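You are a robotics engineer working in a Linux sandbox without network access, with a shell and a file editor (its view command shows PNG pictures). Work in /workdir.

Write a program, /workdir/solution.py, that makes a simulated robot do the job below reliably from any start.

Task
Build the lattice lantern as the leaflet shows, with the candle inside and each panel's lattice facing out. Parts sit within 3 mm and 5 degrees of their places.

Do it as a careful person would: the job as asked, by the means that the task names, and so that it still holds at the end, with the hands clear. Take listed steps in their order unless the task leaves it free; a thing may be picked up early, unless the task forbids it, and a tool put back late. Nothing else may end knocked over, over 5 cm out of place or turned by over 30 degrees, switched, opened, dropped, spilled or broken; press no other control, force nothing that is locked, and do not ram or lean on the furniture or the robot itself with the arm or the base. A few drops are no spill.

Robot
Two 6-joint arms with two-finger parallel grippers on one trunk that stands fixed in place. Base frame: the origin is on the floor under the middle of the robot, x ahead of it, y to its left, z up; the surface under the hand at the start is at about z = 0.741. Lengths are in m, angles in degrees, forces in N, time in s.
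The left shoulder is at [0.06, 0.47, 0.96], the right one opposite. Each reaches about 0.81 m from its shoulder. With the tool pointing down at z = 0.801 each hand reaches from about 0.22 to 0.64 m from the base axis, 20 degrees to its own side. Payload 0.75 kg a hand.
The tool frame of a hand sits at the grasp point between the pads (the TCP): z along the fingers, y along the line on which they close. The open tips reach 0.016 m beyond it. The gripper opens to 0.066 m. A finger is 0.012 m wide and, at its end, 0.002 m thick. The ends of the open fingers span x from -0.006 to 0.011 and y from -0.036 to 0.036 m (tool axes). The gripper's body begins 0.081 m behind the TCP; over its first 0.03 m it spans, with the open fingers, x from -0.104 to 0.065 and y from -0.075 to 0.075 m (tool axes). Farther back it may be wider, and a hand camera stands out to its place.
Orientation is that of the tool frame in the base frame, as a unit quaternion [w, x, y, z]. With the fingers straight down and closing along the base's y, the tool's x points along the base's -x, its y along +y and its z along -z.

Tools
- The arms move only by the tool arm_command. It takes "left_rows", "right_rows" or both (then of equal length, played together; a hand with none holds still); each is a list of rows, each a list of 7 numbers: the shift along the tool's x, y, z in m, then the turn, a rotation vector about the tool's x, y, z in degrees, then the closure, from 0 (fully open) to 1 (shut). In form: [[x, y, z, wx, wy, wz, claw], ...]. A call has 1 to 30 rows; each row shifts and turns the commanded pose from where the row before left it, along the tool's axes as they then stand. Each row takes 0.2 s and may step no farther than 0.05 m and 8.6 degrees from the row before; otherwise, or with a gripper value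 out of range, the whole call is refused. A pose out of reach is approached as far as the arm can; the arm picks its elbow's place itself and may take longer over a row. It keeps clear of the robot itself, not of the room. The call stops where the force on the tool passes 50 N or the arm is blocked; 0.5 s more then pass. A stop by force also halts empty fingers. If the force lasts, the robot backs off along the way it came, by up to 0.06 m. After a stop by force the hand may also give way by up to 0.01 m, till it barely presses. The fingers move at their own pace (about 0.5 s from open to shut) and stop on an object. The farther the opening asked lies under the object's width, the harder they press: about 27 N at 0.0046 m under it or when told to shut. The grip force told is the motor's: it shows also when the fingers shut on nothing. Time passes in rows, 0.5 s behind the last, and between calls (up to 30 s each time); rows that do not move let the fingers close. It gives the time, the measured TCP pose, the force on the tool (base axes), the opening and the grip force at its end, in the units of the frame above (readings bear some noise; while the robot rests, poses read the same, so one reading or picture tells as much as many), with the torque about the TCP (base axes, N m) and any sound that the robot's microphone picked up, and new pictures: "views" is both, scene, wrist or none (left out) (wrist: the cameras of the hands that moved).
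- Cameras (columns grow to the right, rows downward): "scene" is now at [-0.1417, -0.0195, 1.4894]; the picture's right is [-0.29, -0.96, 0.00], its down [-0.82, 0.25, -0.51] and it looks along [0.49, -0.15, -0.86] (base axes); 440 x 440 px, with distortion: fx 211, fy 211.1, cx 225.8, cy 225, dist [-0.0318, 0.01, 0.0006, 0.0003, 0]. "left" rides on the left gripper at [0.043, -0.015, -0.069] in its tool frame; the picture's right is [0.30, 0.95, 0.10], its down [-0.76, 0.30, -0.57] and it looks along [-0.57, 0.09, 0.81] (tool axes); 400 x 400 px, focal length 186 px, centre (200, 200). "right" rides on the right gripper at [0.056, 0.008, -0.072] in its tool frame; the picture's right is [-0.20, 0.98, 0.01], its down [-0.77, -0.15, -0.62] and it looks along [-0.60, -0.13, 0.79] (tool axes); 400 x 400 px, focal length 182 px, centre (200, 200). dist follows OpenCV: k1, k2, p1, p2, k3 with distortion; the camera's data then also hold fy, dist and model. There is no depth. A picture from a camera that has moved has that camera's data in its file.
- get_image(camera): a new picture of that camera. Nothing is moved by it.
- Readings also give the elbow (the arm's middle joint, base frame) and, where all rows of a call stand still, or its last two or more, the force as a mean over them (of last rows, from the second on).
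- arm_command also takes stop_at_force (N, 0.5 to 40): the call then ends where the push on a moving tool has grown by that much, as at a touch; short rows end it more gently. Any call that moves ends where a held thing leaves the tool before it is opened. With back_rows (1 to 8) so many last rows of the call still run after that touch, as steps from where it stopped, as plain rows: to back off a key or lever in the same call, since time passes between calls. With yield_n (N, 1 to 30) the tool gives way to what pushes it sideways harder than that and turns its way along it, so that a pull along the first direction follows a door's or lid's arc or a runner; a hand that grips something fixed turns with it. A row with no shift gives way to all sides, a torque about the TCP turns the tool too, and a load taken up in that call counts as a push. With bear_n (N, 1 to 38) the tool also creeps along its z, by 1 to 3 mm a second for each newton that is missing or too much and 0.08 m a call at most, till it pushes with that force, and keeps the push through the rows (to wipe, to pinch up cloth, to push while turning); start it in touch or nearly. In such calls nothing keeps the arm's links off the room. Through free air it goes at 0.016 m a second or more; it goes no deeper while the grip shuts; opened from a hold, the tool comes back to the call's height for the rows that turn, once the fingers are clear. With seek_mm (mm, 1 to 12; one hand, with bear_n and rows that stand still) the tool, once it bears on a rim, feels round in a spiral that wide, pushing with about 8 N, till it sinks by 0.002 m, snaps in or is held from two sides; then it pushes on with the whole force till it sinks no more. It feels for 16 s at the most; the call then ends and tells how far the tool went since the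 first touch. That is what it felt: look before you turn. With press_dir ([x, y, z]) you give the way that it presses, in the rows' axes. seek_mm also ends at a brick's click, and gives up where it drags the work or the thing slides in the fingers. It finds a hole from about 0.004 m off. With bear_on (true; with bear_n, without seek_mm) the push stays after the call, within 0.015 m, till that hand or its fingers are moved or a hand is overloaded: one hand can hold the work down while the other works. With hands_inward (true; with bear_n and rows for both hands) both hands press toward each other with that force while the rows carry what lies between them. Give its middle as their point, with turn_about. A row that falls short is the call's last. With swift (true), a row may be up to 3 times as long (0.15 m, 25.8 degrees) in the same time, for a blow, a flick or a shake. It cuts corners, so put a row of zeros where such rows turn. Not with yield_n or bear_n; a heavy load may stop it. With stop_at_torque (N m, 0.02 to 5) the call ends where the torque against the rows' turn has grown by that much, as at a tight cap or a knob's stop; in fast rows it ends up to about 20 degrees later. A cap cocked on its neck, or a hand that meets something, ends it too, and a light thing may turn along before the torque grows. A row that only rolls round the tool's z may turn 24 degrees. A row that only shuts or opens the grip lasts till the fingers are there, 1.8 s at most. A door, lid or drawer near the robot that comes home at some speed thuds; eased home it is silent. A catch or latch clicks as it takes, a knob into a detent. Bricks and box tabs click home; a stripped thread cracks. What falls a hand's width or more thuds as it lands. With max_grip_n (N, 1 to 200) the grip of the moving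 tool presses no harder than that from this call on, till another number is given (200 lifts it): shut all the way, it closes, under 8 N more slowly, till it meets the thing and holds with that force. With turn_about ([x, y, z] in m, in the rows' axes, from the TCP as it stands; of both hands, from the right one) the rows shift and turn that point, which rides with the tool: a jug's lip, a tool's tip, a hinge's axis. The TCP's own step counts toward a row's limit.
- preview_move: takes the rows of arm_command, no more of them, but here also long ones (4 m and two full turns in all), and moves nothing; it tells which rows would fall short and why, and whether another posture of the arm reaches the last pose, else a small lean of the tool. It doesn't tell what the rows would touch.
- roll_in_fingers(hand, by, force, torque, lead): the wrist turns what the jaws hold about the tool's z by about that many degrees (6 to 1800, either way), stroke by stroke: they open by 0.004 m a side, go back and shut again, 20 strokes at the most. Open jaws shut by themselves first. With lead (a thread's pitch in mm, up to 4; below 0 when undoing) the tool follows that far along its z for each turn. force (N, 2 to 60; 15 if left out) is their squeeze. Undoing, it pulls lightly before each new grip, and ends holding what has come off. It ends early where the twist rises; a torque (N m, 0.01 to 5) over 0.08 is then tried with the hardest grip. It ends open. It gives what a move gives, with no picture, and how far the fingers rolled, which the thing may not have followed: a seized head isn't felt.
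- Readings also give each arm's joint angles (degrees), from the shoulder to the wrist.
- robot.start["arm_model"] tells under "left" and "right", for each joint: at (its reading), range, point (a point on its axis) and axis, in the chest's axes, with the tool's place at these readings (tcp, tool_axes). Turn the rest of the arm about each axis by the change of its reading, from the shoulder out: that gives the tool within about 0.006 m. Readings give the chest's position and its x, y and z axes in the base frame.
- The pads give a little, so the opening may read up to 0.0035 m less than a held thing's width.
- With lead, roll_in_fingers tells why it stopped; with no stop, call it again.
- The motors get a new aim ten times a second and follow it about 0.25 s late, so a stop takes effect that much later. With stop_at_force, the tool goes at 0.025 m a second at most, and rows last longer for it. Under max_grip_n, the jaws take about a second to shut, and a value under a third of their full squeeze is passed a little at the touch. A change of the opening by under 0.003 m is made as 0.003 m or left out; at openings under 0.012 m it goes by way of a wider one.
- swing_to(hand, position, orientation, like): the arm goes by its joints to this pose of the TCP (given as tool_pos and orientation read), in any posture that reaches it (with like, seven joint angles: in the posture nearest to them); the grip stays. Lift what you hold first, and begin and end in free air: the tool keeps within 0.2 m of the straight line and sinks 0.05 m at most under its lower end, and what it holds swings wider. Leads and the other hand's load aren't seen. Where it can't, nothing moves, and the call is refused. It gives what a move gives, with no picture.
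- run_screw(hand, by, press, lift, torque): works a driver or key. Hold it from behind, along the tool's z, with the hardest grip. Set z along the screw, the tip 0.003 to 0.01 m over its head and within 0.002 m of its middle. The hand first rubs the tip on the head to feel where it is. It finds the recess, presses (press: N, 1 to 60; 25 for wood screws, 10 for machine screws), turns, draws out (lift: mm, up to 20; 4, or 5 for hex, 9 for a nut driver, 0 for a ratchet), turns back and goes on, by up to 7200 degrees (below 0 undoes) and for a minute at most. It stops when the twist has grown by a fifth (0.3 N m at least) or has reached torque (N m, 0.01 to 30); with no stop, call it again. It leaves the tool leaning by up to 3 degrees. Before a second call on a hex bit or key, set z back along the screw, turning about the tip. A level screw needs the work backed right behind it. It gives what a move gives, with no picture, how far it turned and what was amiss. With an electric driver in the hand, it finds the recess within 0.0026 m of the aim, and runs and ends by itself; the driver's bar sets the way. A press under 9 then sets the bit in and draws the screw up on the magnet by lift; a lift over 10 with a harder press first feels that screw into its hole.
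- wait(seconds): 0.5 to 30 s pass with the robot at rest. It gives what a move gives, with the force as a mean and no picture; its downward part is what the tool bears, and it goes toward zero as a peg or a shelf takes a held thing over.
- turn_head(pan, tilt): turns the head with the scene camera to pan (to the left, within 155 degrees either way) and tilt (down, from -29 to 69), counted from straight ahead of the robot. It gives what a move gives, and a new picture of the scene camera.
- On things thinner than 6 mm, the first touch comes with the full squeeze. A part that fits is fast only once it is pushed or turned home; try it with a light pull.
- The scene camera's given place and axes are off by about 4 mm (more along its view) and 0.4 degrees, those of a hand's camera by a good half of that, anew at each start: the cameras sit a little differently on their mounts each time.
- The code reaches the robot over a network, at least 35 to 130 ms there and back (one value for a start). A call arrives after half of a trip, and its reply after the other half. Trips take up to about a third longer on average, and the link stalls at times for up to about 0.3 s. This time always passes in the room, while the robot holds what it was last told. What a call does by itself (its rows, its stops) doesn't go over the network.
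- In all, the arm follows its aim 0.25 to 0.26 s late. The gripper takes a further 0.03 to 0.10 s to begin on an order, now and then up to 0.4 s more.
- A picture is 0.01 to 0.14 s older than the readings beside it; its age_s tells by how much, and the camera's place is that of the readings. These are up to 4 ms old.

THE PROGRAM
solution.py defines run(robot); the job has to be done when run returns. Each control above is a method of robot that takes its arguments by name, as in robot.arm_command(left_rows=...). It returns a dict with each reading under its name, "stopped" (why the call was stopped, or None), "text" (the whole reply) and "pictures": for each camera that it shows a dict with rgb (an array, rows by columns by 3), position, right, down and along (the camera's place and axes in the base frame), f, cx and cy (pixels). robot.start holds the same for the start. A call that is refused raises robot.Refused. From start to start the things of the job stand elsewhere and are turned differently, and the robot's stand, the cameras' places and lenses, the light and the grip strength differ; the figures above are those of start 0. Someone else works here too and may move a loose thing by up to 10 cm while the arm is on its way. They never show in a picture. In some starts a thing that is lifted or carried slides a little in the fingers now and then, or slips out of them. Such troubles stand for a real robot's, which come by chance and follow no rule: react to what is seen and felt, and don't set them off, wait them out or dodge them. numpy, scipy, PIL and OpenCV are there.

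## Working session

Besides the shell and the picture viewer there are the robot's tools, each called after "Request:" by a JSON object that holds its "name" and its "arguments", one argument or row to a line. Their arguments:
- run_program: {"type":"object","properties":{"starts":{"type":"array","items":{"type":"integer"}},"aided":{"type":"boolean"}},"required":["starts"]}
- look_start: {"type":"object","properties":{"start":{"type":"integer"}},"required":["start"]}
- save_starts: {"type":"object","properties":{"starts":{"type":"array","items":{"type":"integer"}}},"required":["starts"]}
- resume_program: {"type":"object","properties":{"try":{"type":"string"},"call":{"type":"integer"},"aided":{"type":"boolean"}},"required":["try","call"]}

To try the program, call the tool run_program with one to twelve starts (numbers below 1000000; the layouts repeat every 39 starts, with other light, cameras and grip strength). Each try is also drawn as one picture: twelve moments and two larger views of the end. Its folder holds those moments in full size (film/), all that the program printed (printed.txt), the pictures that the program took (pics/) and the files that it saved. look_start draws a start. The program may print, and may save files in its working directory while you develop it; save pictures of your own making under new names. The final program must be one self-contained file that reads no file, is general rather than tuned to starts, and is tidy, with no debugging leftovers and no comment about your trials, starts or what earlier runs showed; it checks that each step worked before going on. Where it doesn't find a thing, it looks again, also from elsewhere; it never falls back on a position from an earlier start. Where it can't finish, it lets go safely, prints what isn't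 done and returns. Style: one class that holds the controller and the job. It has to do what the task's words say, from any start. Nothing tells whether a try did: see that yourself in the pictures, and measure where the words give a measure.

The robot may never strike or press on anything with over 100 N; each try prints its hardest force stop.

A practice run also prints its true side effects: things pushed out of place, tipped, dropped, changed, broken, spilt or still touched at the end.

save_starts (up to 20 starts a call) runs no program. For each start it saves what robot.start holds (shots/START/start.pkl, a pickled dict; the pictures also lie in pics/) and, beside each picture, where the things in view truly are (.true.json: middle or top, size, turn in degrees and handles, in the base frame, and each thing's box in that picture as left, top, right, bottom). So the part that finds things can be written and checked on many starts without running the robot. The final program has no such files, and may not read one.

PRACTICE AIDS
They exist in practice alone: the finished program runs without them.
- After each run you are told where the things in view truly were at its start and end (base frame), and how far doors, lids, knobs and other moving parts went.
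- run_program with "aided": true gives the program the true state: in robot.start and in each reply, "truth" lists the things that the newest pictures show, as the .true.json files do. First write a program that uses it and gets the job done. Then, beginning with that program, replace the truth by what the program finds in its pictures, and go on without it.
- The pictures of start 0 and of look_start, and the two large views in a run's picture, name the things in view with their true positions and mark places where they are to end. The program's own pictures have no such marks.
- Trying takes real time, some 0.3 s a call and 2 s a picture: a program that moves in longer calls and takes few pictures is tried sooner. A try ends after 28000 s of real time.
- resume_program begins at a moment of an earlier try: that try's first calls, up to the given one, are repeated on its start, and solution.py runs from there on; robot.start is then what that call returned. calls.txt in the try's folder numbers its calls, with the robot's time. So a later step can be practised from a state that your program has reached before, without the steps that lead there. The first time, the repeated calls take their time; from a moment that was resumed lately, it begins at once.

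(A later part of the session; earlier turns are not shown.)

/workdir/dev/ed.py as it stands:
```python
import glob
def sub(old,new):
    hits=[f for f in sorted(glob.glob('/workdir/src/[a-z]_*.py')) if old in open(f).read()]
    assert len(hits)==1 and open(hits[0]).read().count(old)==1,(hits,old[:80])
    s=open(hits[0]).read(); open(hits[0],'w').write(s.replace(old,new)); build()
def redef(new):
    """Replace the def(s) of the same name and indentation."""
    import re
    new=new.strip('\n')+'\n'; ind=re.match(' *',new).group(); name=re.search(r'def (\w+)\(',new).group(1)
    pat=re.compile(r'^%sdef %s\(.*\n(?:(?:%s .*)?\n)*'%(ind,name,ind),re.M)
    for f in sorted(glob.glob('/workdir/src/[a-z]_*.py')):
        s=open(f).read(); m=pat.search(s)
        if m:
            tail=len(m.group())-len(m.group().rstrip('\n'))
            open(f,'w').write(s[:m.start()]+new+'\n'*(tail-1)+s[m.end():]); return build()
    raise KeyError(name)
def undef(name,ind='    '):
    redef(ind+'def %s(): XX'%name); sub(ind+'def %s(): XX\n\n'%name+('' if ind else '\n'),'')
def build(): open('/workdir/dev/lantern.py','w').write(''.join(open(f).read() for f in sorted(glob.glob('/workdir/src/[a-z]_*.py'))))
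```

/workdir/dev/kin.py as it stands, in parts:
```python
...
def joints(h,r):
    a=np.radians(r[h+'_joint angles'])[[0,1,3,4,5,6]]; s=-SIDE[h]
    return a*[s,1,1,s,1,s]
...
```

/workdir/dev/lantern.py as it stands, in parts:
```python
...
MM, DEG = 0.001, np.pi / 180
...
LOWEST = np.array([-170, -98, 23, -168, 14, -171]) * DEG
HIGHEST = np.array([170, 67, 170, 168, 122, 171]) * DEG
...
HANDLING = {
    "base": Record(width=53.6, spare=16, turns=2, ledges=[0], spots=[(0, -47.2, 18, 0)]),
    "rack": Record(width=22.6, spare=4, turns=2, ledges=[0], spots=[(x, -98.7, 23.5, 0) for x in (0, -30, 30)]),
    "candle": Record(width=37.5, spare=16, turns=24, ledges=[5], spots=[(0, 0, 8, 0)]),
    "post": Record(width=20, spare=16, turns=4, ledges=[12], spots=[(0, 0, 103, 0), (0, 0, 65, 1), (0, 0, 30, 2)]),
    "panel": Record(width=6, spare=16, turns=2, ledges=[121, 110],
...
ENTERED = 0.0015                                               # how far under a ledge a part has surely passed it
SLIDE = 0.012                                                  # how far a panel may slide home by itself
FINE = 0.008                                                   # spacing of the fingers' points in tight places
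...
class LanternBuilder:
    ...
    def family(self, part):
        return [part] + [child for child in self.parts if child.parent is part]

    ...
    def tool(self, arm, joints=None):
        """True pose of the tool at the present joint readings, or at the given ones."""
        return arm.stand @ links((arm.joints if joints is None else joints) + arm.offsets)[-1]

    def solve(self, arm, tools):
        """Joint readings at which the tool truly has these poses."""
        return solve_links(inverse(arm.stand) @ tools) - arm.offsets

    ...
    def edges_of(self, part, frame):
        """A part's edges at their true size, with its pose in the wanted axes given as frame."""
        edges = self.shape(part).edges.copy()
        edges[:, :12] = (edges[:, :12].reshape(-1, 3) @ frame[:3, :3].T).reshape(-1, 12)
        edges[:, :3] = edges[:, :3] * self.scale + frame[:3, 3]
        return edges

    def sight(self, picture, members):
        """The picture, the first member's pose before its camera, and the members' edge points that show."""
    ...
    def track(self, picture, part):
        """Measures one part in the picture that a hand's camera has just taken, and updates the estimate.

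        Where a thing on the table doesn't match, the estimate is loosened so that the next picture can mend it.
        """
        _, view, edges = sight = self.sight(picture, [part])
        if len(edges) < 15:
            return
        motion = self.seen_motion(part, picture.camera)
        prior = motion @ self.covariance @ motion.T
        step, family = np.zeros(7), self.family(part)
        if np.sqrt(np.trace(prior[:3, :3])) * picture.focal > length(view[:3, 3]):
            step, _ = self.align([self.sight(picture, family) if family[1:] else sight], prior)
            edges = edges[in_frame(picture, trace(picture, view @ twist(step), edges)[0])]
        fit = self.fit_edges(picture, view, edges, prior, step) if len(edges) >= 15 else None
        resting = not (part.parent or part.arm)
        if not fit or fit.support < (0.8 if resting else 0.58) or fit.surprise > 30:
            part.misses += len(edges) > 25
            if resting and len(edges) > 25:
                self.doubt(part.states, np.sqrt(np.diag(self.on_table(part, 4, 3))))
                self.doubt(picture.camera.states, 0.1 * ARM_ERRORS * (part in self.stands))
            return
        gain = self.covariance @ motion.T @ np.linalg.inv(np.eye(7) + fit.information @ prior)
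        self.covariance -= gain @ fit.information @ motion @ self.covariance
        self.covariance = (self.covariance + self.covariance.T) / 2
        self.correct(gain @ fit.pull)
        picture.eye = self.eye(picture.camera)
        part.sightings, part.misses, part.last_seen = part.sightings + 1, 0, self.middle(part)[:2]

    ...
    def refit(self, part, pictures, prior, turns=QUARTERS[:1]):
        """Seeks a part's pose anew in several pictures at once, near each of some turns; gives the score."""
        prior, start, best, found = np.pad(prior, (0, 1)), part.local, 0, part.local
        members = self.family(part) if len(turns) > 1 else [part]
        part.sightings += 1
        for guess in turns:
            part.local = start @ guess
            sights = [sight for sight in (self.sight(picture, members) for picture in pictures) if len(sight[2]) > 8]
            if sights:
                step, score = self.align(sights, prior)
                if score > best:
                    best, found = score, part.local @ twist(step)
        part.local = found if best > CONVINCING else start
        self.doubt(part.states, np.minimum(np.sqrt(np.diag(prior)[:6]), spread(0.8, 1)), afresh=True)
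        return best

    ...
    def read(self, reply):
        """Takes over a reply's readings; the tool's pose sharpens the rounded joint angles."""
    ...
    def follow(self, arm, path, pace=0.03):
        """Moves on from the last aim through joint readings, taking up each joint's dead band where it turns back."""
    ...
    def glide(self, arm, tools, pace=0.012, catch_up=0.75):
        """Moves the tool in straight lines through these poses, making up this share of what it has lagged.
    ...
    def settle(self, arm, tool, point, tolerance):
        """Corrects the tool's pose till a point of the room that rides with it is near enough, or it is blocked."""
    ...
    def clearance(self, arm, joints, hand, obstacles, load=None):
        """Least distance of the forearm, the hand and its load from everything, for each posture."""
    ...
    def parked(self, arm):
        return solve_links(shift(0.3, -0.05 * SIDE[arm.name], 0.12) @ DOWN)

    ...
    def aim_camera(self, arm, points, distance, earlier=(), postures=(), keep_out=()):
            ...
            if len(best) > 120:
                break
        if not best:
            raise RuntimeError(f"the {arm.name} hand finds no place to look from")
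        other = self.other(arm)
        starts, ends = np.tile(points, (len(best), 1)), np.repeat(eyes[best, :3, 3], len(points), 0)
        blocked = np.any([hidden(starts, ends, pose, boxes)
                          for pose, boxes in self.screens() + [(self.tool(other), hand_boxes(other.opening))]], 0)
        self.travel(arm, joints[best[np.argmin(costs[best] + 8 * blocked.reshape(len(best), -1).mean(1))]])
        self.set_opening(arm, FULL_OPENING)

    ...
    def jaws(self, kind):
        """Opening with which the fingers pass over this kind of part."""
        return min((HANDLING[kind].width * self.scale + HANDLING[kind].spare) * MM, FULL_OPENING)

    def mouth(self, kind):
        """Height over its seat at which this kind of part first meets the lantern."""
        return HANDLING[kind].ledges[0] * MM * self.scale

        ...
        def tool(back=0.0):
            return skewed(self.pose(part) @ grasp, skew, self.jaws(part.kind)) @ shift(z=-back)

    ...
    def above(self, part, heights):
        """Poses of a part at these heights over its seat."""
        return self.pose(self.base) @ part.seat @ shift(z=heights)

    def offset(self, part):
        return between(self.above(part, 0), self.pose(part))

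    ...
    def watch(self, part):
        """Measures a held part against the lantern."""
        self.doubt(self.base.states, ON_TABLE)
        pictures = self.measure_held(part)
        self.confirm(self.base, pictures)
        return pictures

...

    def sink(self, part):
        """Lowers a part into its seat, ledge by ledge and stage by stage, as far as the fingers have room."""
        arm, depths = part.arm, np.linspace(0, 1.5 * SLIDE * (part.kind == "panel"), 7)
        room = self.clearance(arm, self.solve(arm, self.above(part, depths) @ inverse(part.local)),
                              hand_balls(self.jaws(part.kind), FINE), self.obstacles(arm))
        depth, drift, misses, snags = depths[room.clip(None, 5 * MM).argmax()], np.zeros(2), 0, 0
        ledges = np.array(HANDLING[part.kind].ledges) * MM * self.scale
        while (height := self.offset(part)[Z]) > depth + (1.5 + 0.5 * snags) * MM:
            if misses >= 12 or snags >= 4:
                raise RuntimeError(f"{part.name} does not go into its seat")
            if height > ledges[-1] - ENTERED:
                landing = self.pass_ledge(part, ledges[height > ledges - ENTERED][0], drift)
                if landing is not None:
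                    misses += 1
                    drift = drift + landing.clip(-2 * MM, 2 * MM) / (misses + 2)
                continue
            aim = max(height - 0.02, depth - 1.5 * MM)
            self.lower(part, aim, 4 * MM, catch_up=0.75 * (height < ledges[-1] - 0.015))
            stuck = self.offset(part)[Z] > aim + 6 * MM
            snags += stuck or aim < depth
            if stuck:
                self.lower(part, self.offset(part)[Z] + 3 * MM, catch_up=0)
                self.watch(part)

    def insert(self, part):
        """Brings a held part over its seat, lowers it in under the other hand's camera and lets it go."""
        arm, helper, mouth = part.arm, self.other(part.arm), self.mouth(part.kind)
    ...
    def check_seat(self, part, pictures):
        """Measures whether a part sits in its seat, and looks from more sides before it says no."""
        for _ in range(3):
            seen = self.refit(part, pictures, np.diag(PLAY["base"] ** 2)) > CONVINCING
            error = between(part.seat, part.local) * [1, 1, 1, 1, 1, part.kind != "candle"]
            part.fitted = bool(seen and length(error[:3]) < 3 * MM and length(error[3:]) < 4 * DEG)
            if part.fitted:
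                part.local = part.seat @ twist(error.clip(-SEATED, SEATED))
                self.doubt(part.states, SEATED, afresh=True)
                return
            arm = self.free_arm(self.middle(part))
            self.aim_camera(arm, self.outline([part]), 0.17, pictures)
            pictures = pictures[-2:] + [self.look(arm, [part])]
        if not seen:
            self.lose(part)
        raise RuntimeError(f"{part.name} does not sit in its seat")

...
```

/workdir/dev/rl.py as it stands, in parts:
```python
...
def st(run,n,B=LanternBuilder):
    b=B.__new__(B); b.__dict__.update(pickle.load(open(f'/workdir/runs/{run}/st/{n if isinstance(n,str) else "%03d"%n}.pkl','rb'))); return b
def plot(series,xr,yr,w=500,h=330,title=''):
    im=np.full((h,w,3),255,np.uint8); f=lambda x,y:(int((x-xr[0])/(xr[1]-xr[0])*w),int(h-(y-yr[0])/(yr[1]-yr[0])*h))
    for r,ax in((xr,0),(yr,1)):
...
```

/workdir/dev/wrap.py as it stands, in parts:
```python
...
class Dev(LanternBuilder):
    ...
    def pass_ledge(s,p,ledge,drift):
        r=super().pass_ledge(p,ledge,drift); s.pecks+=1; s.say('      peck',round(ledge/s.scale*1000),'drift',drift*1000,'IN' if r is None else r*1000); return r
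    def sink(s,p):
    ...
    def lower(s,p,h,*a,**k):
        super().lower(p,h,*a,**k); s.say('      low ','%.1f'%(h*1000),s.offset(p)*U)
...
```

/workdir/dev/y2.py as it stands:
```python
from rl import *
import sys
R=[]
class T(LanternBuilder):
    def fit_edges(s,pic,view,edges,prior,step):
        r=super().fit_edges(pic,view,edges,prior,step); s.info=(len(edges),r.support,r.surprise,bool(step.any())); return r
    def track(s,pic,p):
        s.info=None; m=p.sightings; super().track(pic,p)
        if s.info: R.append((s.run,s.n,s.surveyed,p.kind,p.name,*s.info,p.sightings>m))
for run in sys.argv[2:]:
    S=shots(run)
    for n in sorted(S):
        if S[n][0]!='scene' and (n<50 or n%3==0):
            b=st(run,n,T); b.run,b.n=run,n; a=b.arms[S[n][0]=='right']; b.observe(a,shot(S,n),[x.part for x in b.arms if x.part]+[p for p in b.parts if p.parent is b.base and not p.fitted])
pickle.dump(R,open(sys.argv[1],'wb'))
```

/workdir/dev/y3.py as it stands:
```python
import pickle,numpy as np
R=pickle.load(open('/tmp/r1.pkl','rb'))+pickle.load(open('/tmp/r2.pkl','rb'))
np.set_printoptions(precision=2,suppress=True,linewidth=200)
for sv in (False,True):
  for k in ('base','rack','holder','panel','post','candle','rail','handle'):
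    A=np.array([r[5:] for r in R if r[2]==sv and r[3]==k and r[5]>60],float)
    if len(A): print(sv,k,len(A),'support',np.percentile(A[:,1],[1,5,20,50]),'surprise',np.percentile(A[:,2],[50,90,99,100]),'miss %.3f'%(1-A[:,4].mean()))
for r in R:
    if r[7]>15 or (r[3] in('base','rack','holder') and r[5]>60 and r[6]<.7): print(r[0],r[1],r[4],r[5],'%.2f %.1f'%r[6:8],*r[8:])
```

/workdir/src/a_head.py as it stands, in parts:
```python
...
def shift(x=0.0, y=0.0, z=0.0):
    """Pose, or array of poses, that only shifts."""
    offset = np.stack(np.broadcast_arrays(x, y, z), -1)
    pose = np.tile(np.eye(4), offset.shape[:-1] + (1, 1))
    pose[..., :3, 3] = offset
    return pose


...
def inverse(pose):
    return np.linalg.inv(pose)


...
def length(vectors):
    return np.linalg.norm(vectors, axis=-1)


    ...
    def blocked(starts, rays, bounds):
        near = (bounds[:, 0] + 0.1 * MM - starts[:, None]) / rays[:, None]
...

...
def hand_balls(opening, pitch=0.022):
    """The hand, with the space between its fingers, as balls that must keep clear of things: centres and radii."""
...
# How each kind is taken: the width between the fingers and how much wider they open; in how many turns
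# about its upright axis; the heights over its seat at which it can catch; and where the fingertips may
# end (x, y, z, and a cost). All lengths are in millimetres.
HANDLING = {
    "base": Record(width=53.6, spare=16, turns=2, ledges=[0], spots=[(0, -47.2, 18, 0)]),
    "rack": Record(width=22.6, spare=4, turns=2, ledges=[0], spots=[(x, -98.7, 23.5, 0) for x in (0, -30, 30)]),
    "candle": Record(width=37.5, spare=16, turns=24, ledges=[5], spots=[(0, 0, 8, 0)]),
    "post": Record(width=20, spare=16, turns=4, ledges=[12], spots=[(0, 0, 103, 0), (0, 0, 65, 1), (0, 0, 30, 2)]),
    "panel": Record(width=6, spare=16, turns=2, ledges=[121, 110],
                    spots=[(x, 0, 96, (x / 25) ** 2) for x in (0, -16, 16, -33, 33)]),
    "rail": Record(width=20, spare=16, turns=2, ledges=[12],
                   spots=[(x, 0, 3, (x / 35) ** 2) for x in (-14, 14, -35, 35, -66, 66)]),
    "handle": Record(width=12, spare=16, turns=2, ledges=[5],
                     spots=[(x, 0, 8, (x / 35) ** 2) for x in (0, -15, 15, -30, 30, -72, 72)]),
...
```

```bash
cd /workdir/dev; awk '$1>=222 && $1<=262' ../runs/018_start30/log.txt | grep -v "missed" | cut -c1-120; grep -B14 -A6 "does not sit" ../runs/016_start5/log.txt | grep -v missed | cut -c1-120;  grep -B12 -A3 "does not sit" ../runs/016_start12/log.txt | grep -v missed | cut -c1-120
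```

```text
228       low  19.9 [-4.5 -3.1 31.6 -0.7  0.9 -0.1]
230   refit post 1 0.46 [-0.6 -0.3  0.6 -0.1  0.5  0.4]
230    confirm base 1 0.57 [423.4 -61. ] 96.2 now [-4.7 -3.3 31.8 -0.8  1.1 -0.2]
230       peck 12 drift [-0.7  0.2] [-0.1 -0.8]
240   refit post 1 0.47 [-1.  -0.2 -0.5 -0.1  0.4 -0. ]
240    confirm base 1 0.56 [423.4 -60.7] 96.2 now [-0.2 -0.3  8.2 -0.2  0.5 -0.2]
240       peck 12 drift [-0.7  0. ] IN
241       low  -1.5 [ 0.9 -0.4  4.3 -0.1  0.1  0. ]
242       low  -1.5 [ 0.9 -0.4  4.3 -0.1  0.1  0. ]
243       low  -1.5 [ 0.9 -0.4  4.3 -0.1  0.1  0. ]
244       low  -1.5 [ 0.9 -0.4  4.3 -0.1  0.1  0. ]
244   PECKS post 3
245       low  31.0 [-0.2 -1.  32.6 -0.2  0.1  0.2]
245 PRINT Trouble: post 1 does not go into its seat
245 === step post cpu=34 s=1.0789 z=0.7447
245  insert post 1 left [ 56.1 -56.1  10.8]
252   refit post 1 0.43 [-0.9 -0.8 -0.2 -0.3  0.5 -0.5]
252    confirm base 1 0.58 [423.  -60.3] 96.4 now [ 0.5  0.1 35.6 -0.8  0.2 -0.9]
253       low  19.9 [ 0.5  1.3 21.1  0.  -0.1 -0.1]
255   refit post 1 0.43 [ 0.4  1.   0.5  1.   0.  -0.7]
255    confirm base 1 0.57 [423.1 -60.2] 96.3 now [ 1.2  2.9 21.5  1.3 -0.2  0. ]
417       peck 121 drift [0. 0.] IN
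425   refit panel 4 0.51 [-0.3  0.   0.2  0.1  0.1 -0.1]
425    confirm base 1 0.46 [554.9 121.5] 97.6 now [  0.1   0.3 103.8   0.6  -0.   -0. ]
425       peck 110 drift [0. 0.] IN
426       low  83.8 [-0.1 -0.9 85.8  0.1  0.1 -0. ]
427       low  65.8 [-0.7  0.9 66.8  0.2  0.2 -0. ]
428       low  46.8 [ 0.3  1.1 46.6  0.2  0.   0. ]
429       low  26.6 [ 0.6 -0.8 25.1 -0.3 -0.   0.1]
430       low  10.5 [ 0.5  0.4 11.2  0.  -0.2 -0.1]
430   PECKS panel 2
434  check panel 4
434   refit panel 4 0.51 [-3.4  1.9  2.   0.5 -1.3  1.6]
440   refit panel 4 0.47 [-0.5 -1.5 -2.  -0.5  1.2 -1.9]
442   refit panel 4 0.51 [ 0.4  0.2 -0.1  0.1  0.1  0.3]
444 PRINT Trouble: panel 4 does not sit in its seat
444 === step panel cpu=49 s=1.0050 z=0.7462
448   refit base 1 0.58 [-0.  -0.3  0.   0.   0.   0.1]
448  pick panel 4 left tilt 36 [  0.    0.  103.1] skew 0
452    confirm base 1 0.48 [555.2 121.6] 97.5
458   closed w=4.7 [-0.9 -1.2 -0.2 -0.1 -0.1  0.3]
459  insert panel 4 left [ 0.  52.3 22.1]
667       peck 12 drift [0. 0.] IN
668       low  -1.5 [ 1.   0.3  1.1  0.1 -0.1 -0. ]
668   PECKS rail 1
672  check rail 2
672   refit rail 2 0.43 [ 0.1  7.1 -0.3 -0.2  0.3 -0.1]
676   refit rail 2 0.48 [-0.1  0.5  0.1  0.   0.1  0.2]
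678   refit rail 2 0.50 [ 0.2 -0.1  0.2  0.7 -0.1 -0.1]
682 PRINT Trouble: rail 2 does not sit in its seat
682 === step rail cpu=70 s=1.0385 z=0.7352
688   refit base 1 0.58 [7.6 0.3 0.  0.  0.  0. ]
690  pick rail 2 right tilt 24 [-14.5   0.    9.1] skew 0
```

```bash
cd /workdir/dev; cat > e10.py <<'E'
from ed import *
# ledges
sub('''"base": Record(width=53.6, spare=16, turns=2, ledges=[0],''','''"base": Record(width=53.6, spare=16, turns=2, ledges=[[0]],''')
sub('''spare=4, turns=2, ledges=[0],''','''spare=4, turns=2, ledges=[[0]],''')
sub('''turns=24, ledges=[5],''','''turns=24, ledges=[[5]],''')
sub('''turns=4, ledges=[12],''','''turns=4, ledges=[[12]],''')
sub('''ledges=[121, 110],''','''ledges=[[121], [110]],''')
sub('''turns=2, ledges=[12],''','''turns=2, ledges=[[12]],''')
sub('''turns=2, ledges=[5],''','''turns=2, ledges=[[10, 5]],''')
sub('''the heights over its seat at which it can catch; and where the fingertips may
# end (x, y, z, and a cost). All lengths are in millimetres.''','''the heights over its seat at which it can catch, grouped by the strokes that pass
# them; and where the fingertips may end (x, y, z, and a cost). All lengths are in millimetres.''')
sub("HANDLING[kind].ledges[0] * MM","HANDLING[kind].ledges[0][0] * MM")
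redef('''
    def pass_ledge(self, part, ledge, aside):
        """Tries once to lower a part past heights at which it can catch; if it lands on a rim, it is raised again.

        The aim lies this far aside. Gives how far off the part has landed, or None if it is in.
        """
        aims = self.above(part, ledge[[0, 0, -1]] + np.array([4, 1, -5.5]) * MM) @ shift(*aside)
        self.settle(part.arm, aims[0] @ inverse(part.local), aims[0, :3, 3], 0.8 * MM)
        self.glide(part.arm, aims[1:] @ inverse(part.local), 2 * MM)
        landing = self.offset(part)
        if landing[Z] < ledge[-1] - ENTERED:
            self.watch(part)
            if self.offset(part)[Z] < ledge[-1] - ENTERED:
                return None
        self.lower(part, ledge[0] + 7 * MM, catch_up=0)
        self.watch(part)
        return landing[:2]
''')
redef('''
    def sink(self, part):
        """Lowers a part into its seat, ledge by ledge and stage by stage, as far as the fingers have room."""
        arm, depths = part.arm, np.linspace(0, 1.5 * SLIDE * (part.kind == "panel"), 7)
        room = self.clearance(arm, self.solve(arm, self.above(part, depths) @ inverse(part.local)),
                              hand_balls(self.jaws(part.kind), FINE), self.obstacles(arm))
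        depth, aside, misses, snags = depths[room.clip(None, 5 * MM).argmax()], np.zeros(2), 0, 0
        ledges = np.array(HANDLING[part.kind].ledges) * MM * self.scale
        while (height := self.offset(part)[Z]) > depth + (1.5 + 0.5 * snags) * MM:
            if misses >= 12 or snags >= 5:
                raise RuntimeError(f"{part.name} does not go into its seat")
            ahead = ledges[height > ledges[:, -1] - ENTERED]
            if len(ahead):
                landing = self.pass_ledge(part, ahead[0], aside)
                if landing is not None:
                    misses += 1
                    aside = self.random.normal(-0.3 * landing.clip(-2 * MM, 2 * MM), 0.12 * MM * min(misses, 7))
                continue
            aim = max(height - 0.02, depth - (1.5 + 2 * snags) * MM)
            self.lower(part, aim, 4 * MM, catch_up=0.75 * (height < ledges.min() - 0.015))
            stuck = self.offset(part)[Z] > max(aim, depth) + 6 * MM
            snags += stuck or aim < depth
            if stuck:
                self.lower(part, self.offset(part)[Z] + 3 * MM, catch_up=0)
                self.watch(part)
''')
sub('''* [1, 1, 1, 1, 1, part.kind != "candle"]''','''* [part.kind != "panel", 1, 1, 1, 1, part.kind != "candle"]''')
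# travel with alternatives
redef('''
    def travel(self, arm, *goals):
        """Brings the arm to the first of these postures to which there is a free way."""
        for goal in goals:
            if abs(goal - arm.joints).max() < 0.5 * DEG:
                return
            spare, way = self.way_to(arm, goal)
            if spare > (-0.012 if goal is goals[-1] else -0.005):
                arm.aim = arm.joints
                self.follow(arm, way)
                return
        raise RuntimeError(f"the {arm.name} arm finds no free way")

    def way_to(self, arm, goal):
        """The shortest of some ways that keeps clear of everything, or else the clearest: its room to spare, and it."""
        start, home, up = arm.joints, self.parked(arm), np.array([0, -DEG, 0, 0, 0, 0])
        ways = [[]] + [[start + up * a, goal + up * b] for a, b in itertools.product((2, 8, 16, 28), repeat=2)]
        ways += [[start + up * rise, home, goal + up * rise] for rise in (0, 10, 25)]
        ways += [[end + up * 12 + self.random.normal(0, 12 * DEG, 6) for end in (start, goal)] for _ in range(60)]
        hand, obstacles, best = hand_balls(arm.opening), self.obstacles(arm), (-np.inf, None)
        for way in ways:
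            corners = [start, *(np.clip(via, LOWEST, HIGHEST) for via in way), goal]
            path = np.vstack([np.linspace(a, b, int(abs((b - a) * [3, 3, 2, 1, 1.5, 1]).max() / (5 * DEG)) + 2)
                              for a, b in zip(corners, corners[1:])])
            gap, tips = self.clearance(arm, path, hand, obstacles, arm.part), self.tool(arm, path)[:, :3, 3]
            needed = np.minimum(*(gap[end] - 3 * MM + 0.15 * length(tips - tips[end]) for end in (0, -1)))
            spare = (gap - needed.clip(None, 0.025)).min()
            if spare > best[0]:
                best = spare, corners[1:]
            if spare >= 0:
                break
        return best
''')
sub('''        self.travel(arm, joints[best[np.argmin(costs[best] + 8 * blocked.reshape(len(best), -1).mean(1))]])
''','''        self.travel(arm, *joints[best][np.argsort(costs[best] + 8 * blocked.reshape(len(best), -1).mean(1))[:30:3]])
''')
# the lantern is tracked as one
sub('''        edges[:, :3] = edges[:, :3] * self.scale + frame[:3, 3]
''','''        edges[:, :3] = edges[:, :3] * self.scale + frame[:3, 3]
        edges[:, 12] += 100 * self.parts.index(part)
''')
sub('''        _, view, edges = sight = self.sight(picture, [part])
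''','''        family = self.family(part)
        _, view, edges = sight = self.sight(picture, [part] + [child for child in family[1:] if child.fitted])
''')
sub('''        step, family = np.zeros(7), self.family(part)
''','''        step = np.zeros(7)
''')
sub('''"""Measures one part in the picture that a hand's camera has just taken, and updates the estimate.''','''"""Measures a part, with all that is fitted to it, in a hand's newest picture, and updates the estimate.''')
sub('''        members = self.family(part) if len(turns) > 1 else [part]
''','''        members = [member for member in self.family(part) if member is part or member.fitted or len(turns) > 1]
''')
E
python e10.py; python - <<'E'
s=open('wrap.py').read()
s=s.replace("round(ledge/s.scale*1000),'drift',drift*1000","round(ledge[0]/s.scale*1000),'drift',-drift*1000")
open('wrap.py','w').write(s)
s=open('rl.py').read()
s=s.replace(""".pkl','rb'))); return b""",""".pkl','rb')))
    for a in b.arms: a.states=np.r_[a.stand_states,a.offset_states,a.mount_states]
    return b""")
open('rl.py','w').write(s)
E
sed -i 's/(n<50 or n%3==0)/(n>100 and n%3==0)/' y2.py; (python y2.py /tmp/r1.pkl 018_start{5,18,25,26} &  python y2.py /tmp/r2.pkl 018_start{28,30,36} 016_start12; wait); sed -i 's/if r\[7\]>15 or (r\[3\] in(.base.,.rack.,.holder.) and r\[5\]>60 and r\[6\]<.7)/if r[3]=="base" and not r[9]/' y3.py; python y3.py
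```

```text
True base 456 support [0.58 0.82 0.9  0.95] surprise [ 1.77  6.37 20.16 25.23] miss 0.044
True rack 265 support [0.9  0.94 0.98 0.99] surprise [ 1.24  3.55 12.06 15.55] miss 0.004
True holder 112 support [0.92 0.95 0.98 1.  ] surprise [ 0.82  3.79  9.37 10.53] miss 0.000
True panel 448 support [0.74 0.84 0.92 0.97] surprise [ 0.52  2.72  9.3  12.95] miss 0.004
True post 670 support [0.6  0.77 0.87 0.94] surprise [ 0.54  2.34 10.33 21.43] miss 0.007
True candle 6 support [0.94 0.94 0.95 0.97] surprise [1.7  2.97 3.79 3.88] miss 0.000
True rail 294 support [0.83 0.89 0.94 0.98] surprise [ 0.82  3.15 20.93 65.22] miss 0.007
True handle 94 support [0.73 0.82 0.93 0.98] surprise [0.9  3.85 6.56 7.86] miss 0.043
018_start18 576 base 1 231 0.73 1.7 False False
018_start18 579 base 1 231 0.77 2.9 False False
018_start18 594 base 1 229 0.70 14.5 False False
018_start18 636 base 1 235 0.42 1.5 False False
018_start18 654 base 1 228 0.55 8.3 False False
018_start18 660 base 1 230 0.72 13.8 False False
018_start18 663 base 1 203 0.74 11.5 False False
018_start18 669 base 1 217 0.76 20.9 False False
018_start18 675 base 1 220 0.75 16.3 False False
018_start18 696 base 1 232 0.77 14.7 False False
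018_start18 702 base 1 223 0.77 13.9 False False
018_start18 729 base 1 248 0.72 7.5 False False
018_start18 735 base 1 256 0.77 8.8 False False
018_start18 744 base 1 295 0.79 7.2 False False
018_start25 633 base 1 429 0.74 25.2 True False
018_start30 726 base 1 522 0.54 5.4 False False
018_start30 822 base 1 411 0.74 23.4 False False
016_start12 624 base 1 223 0.62 6.8 False False
016_start12 672 base 1 362 0.47 6.1 False False
016_start12 678 base 1 659 0.50 4.9 False False
```

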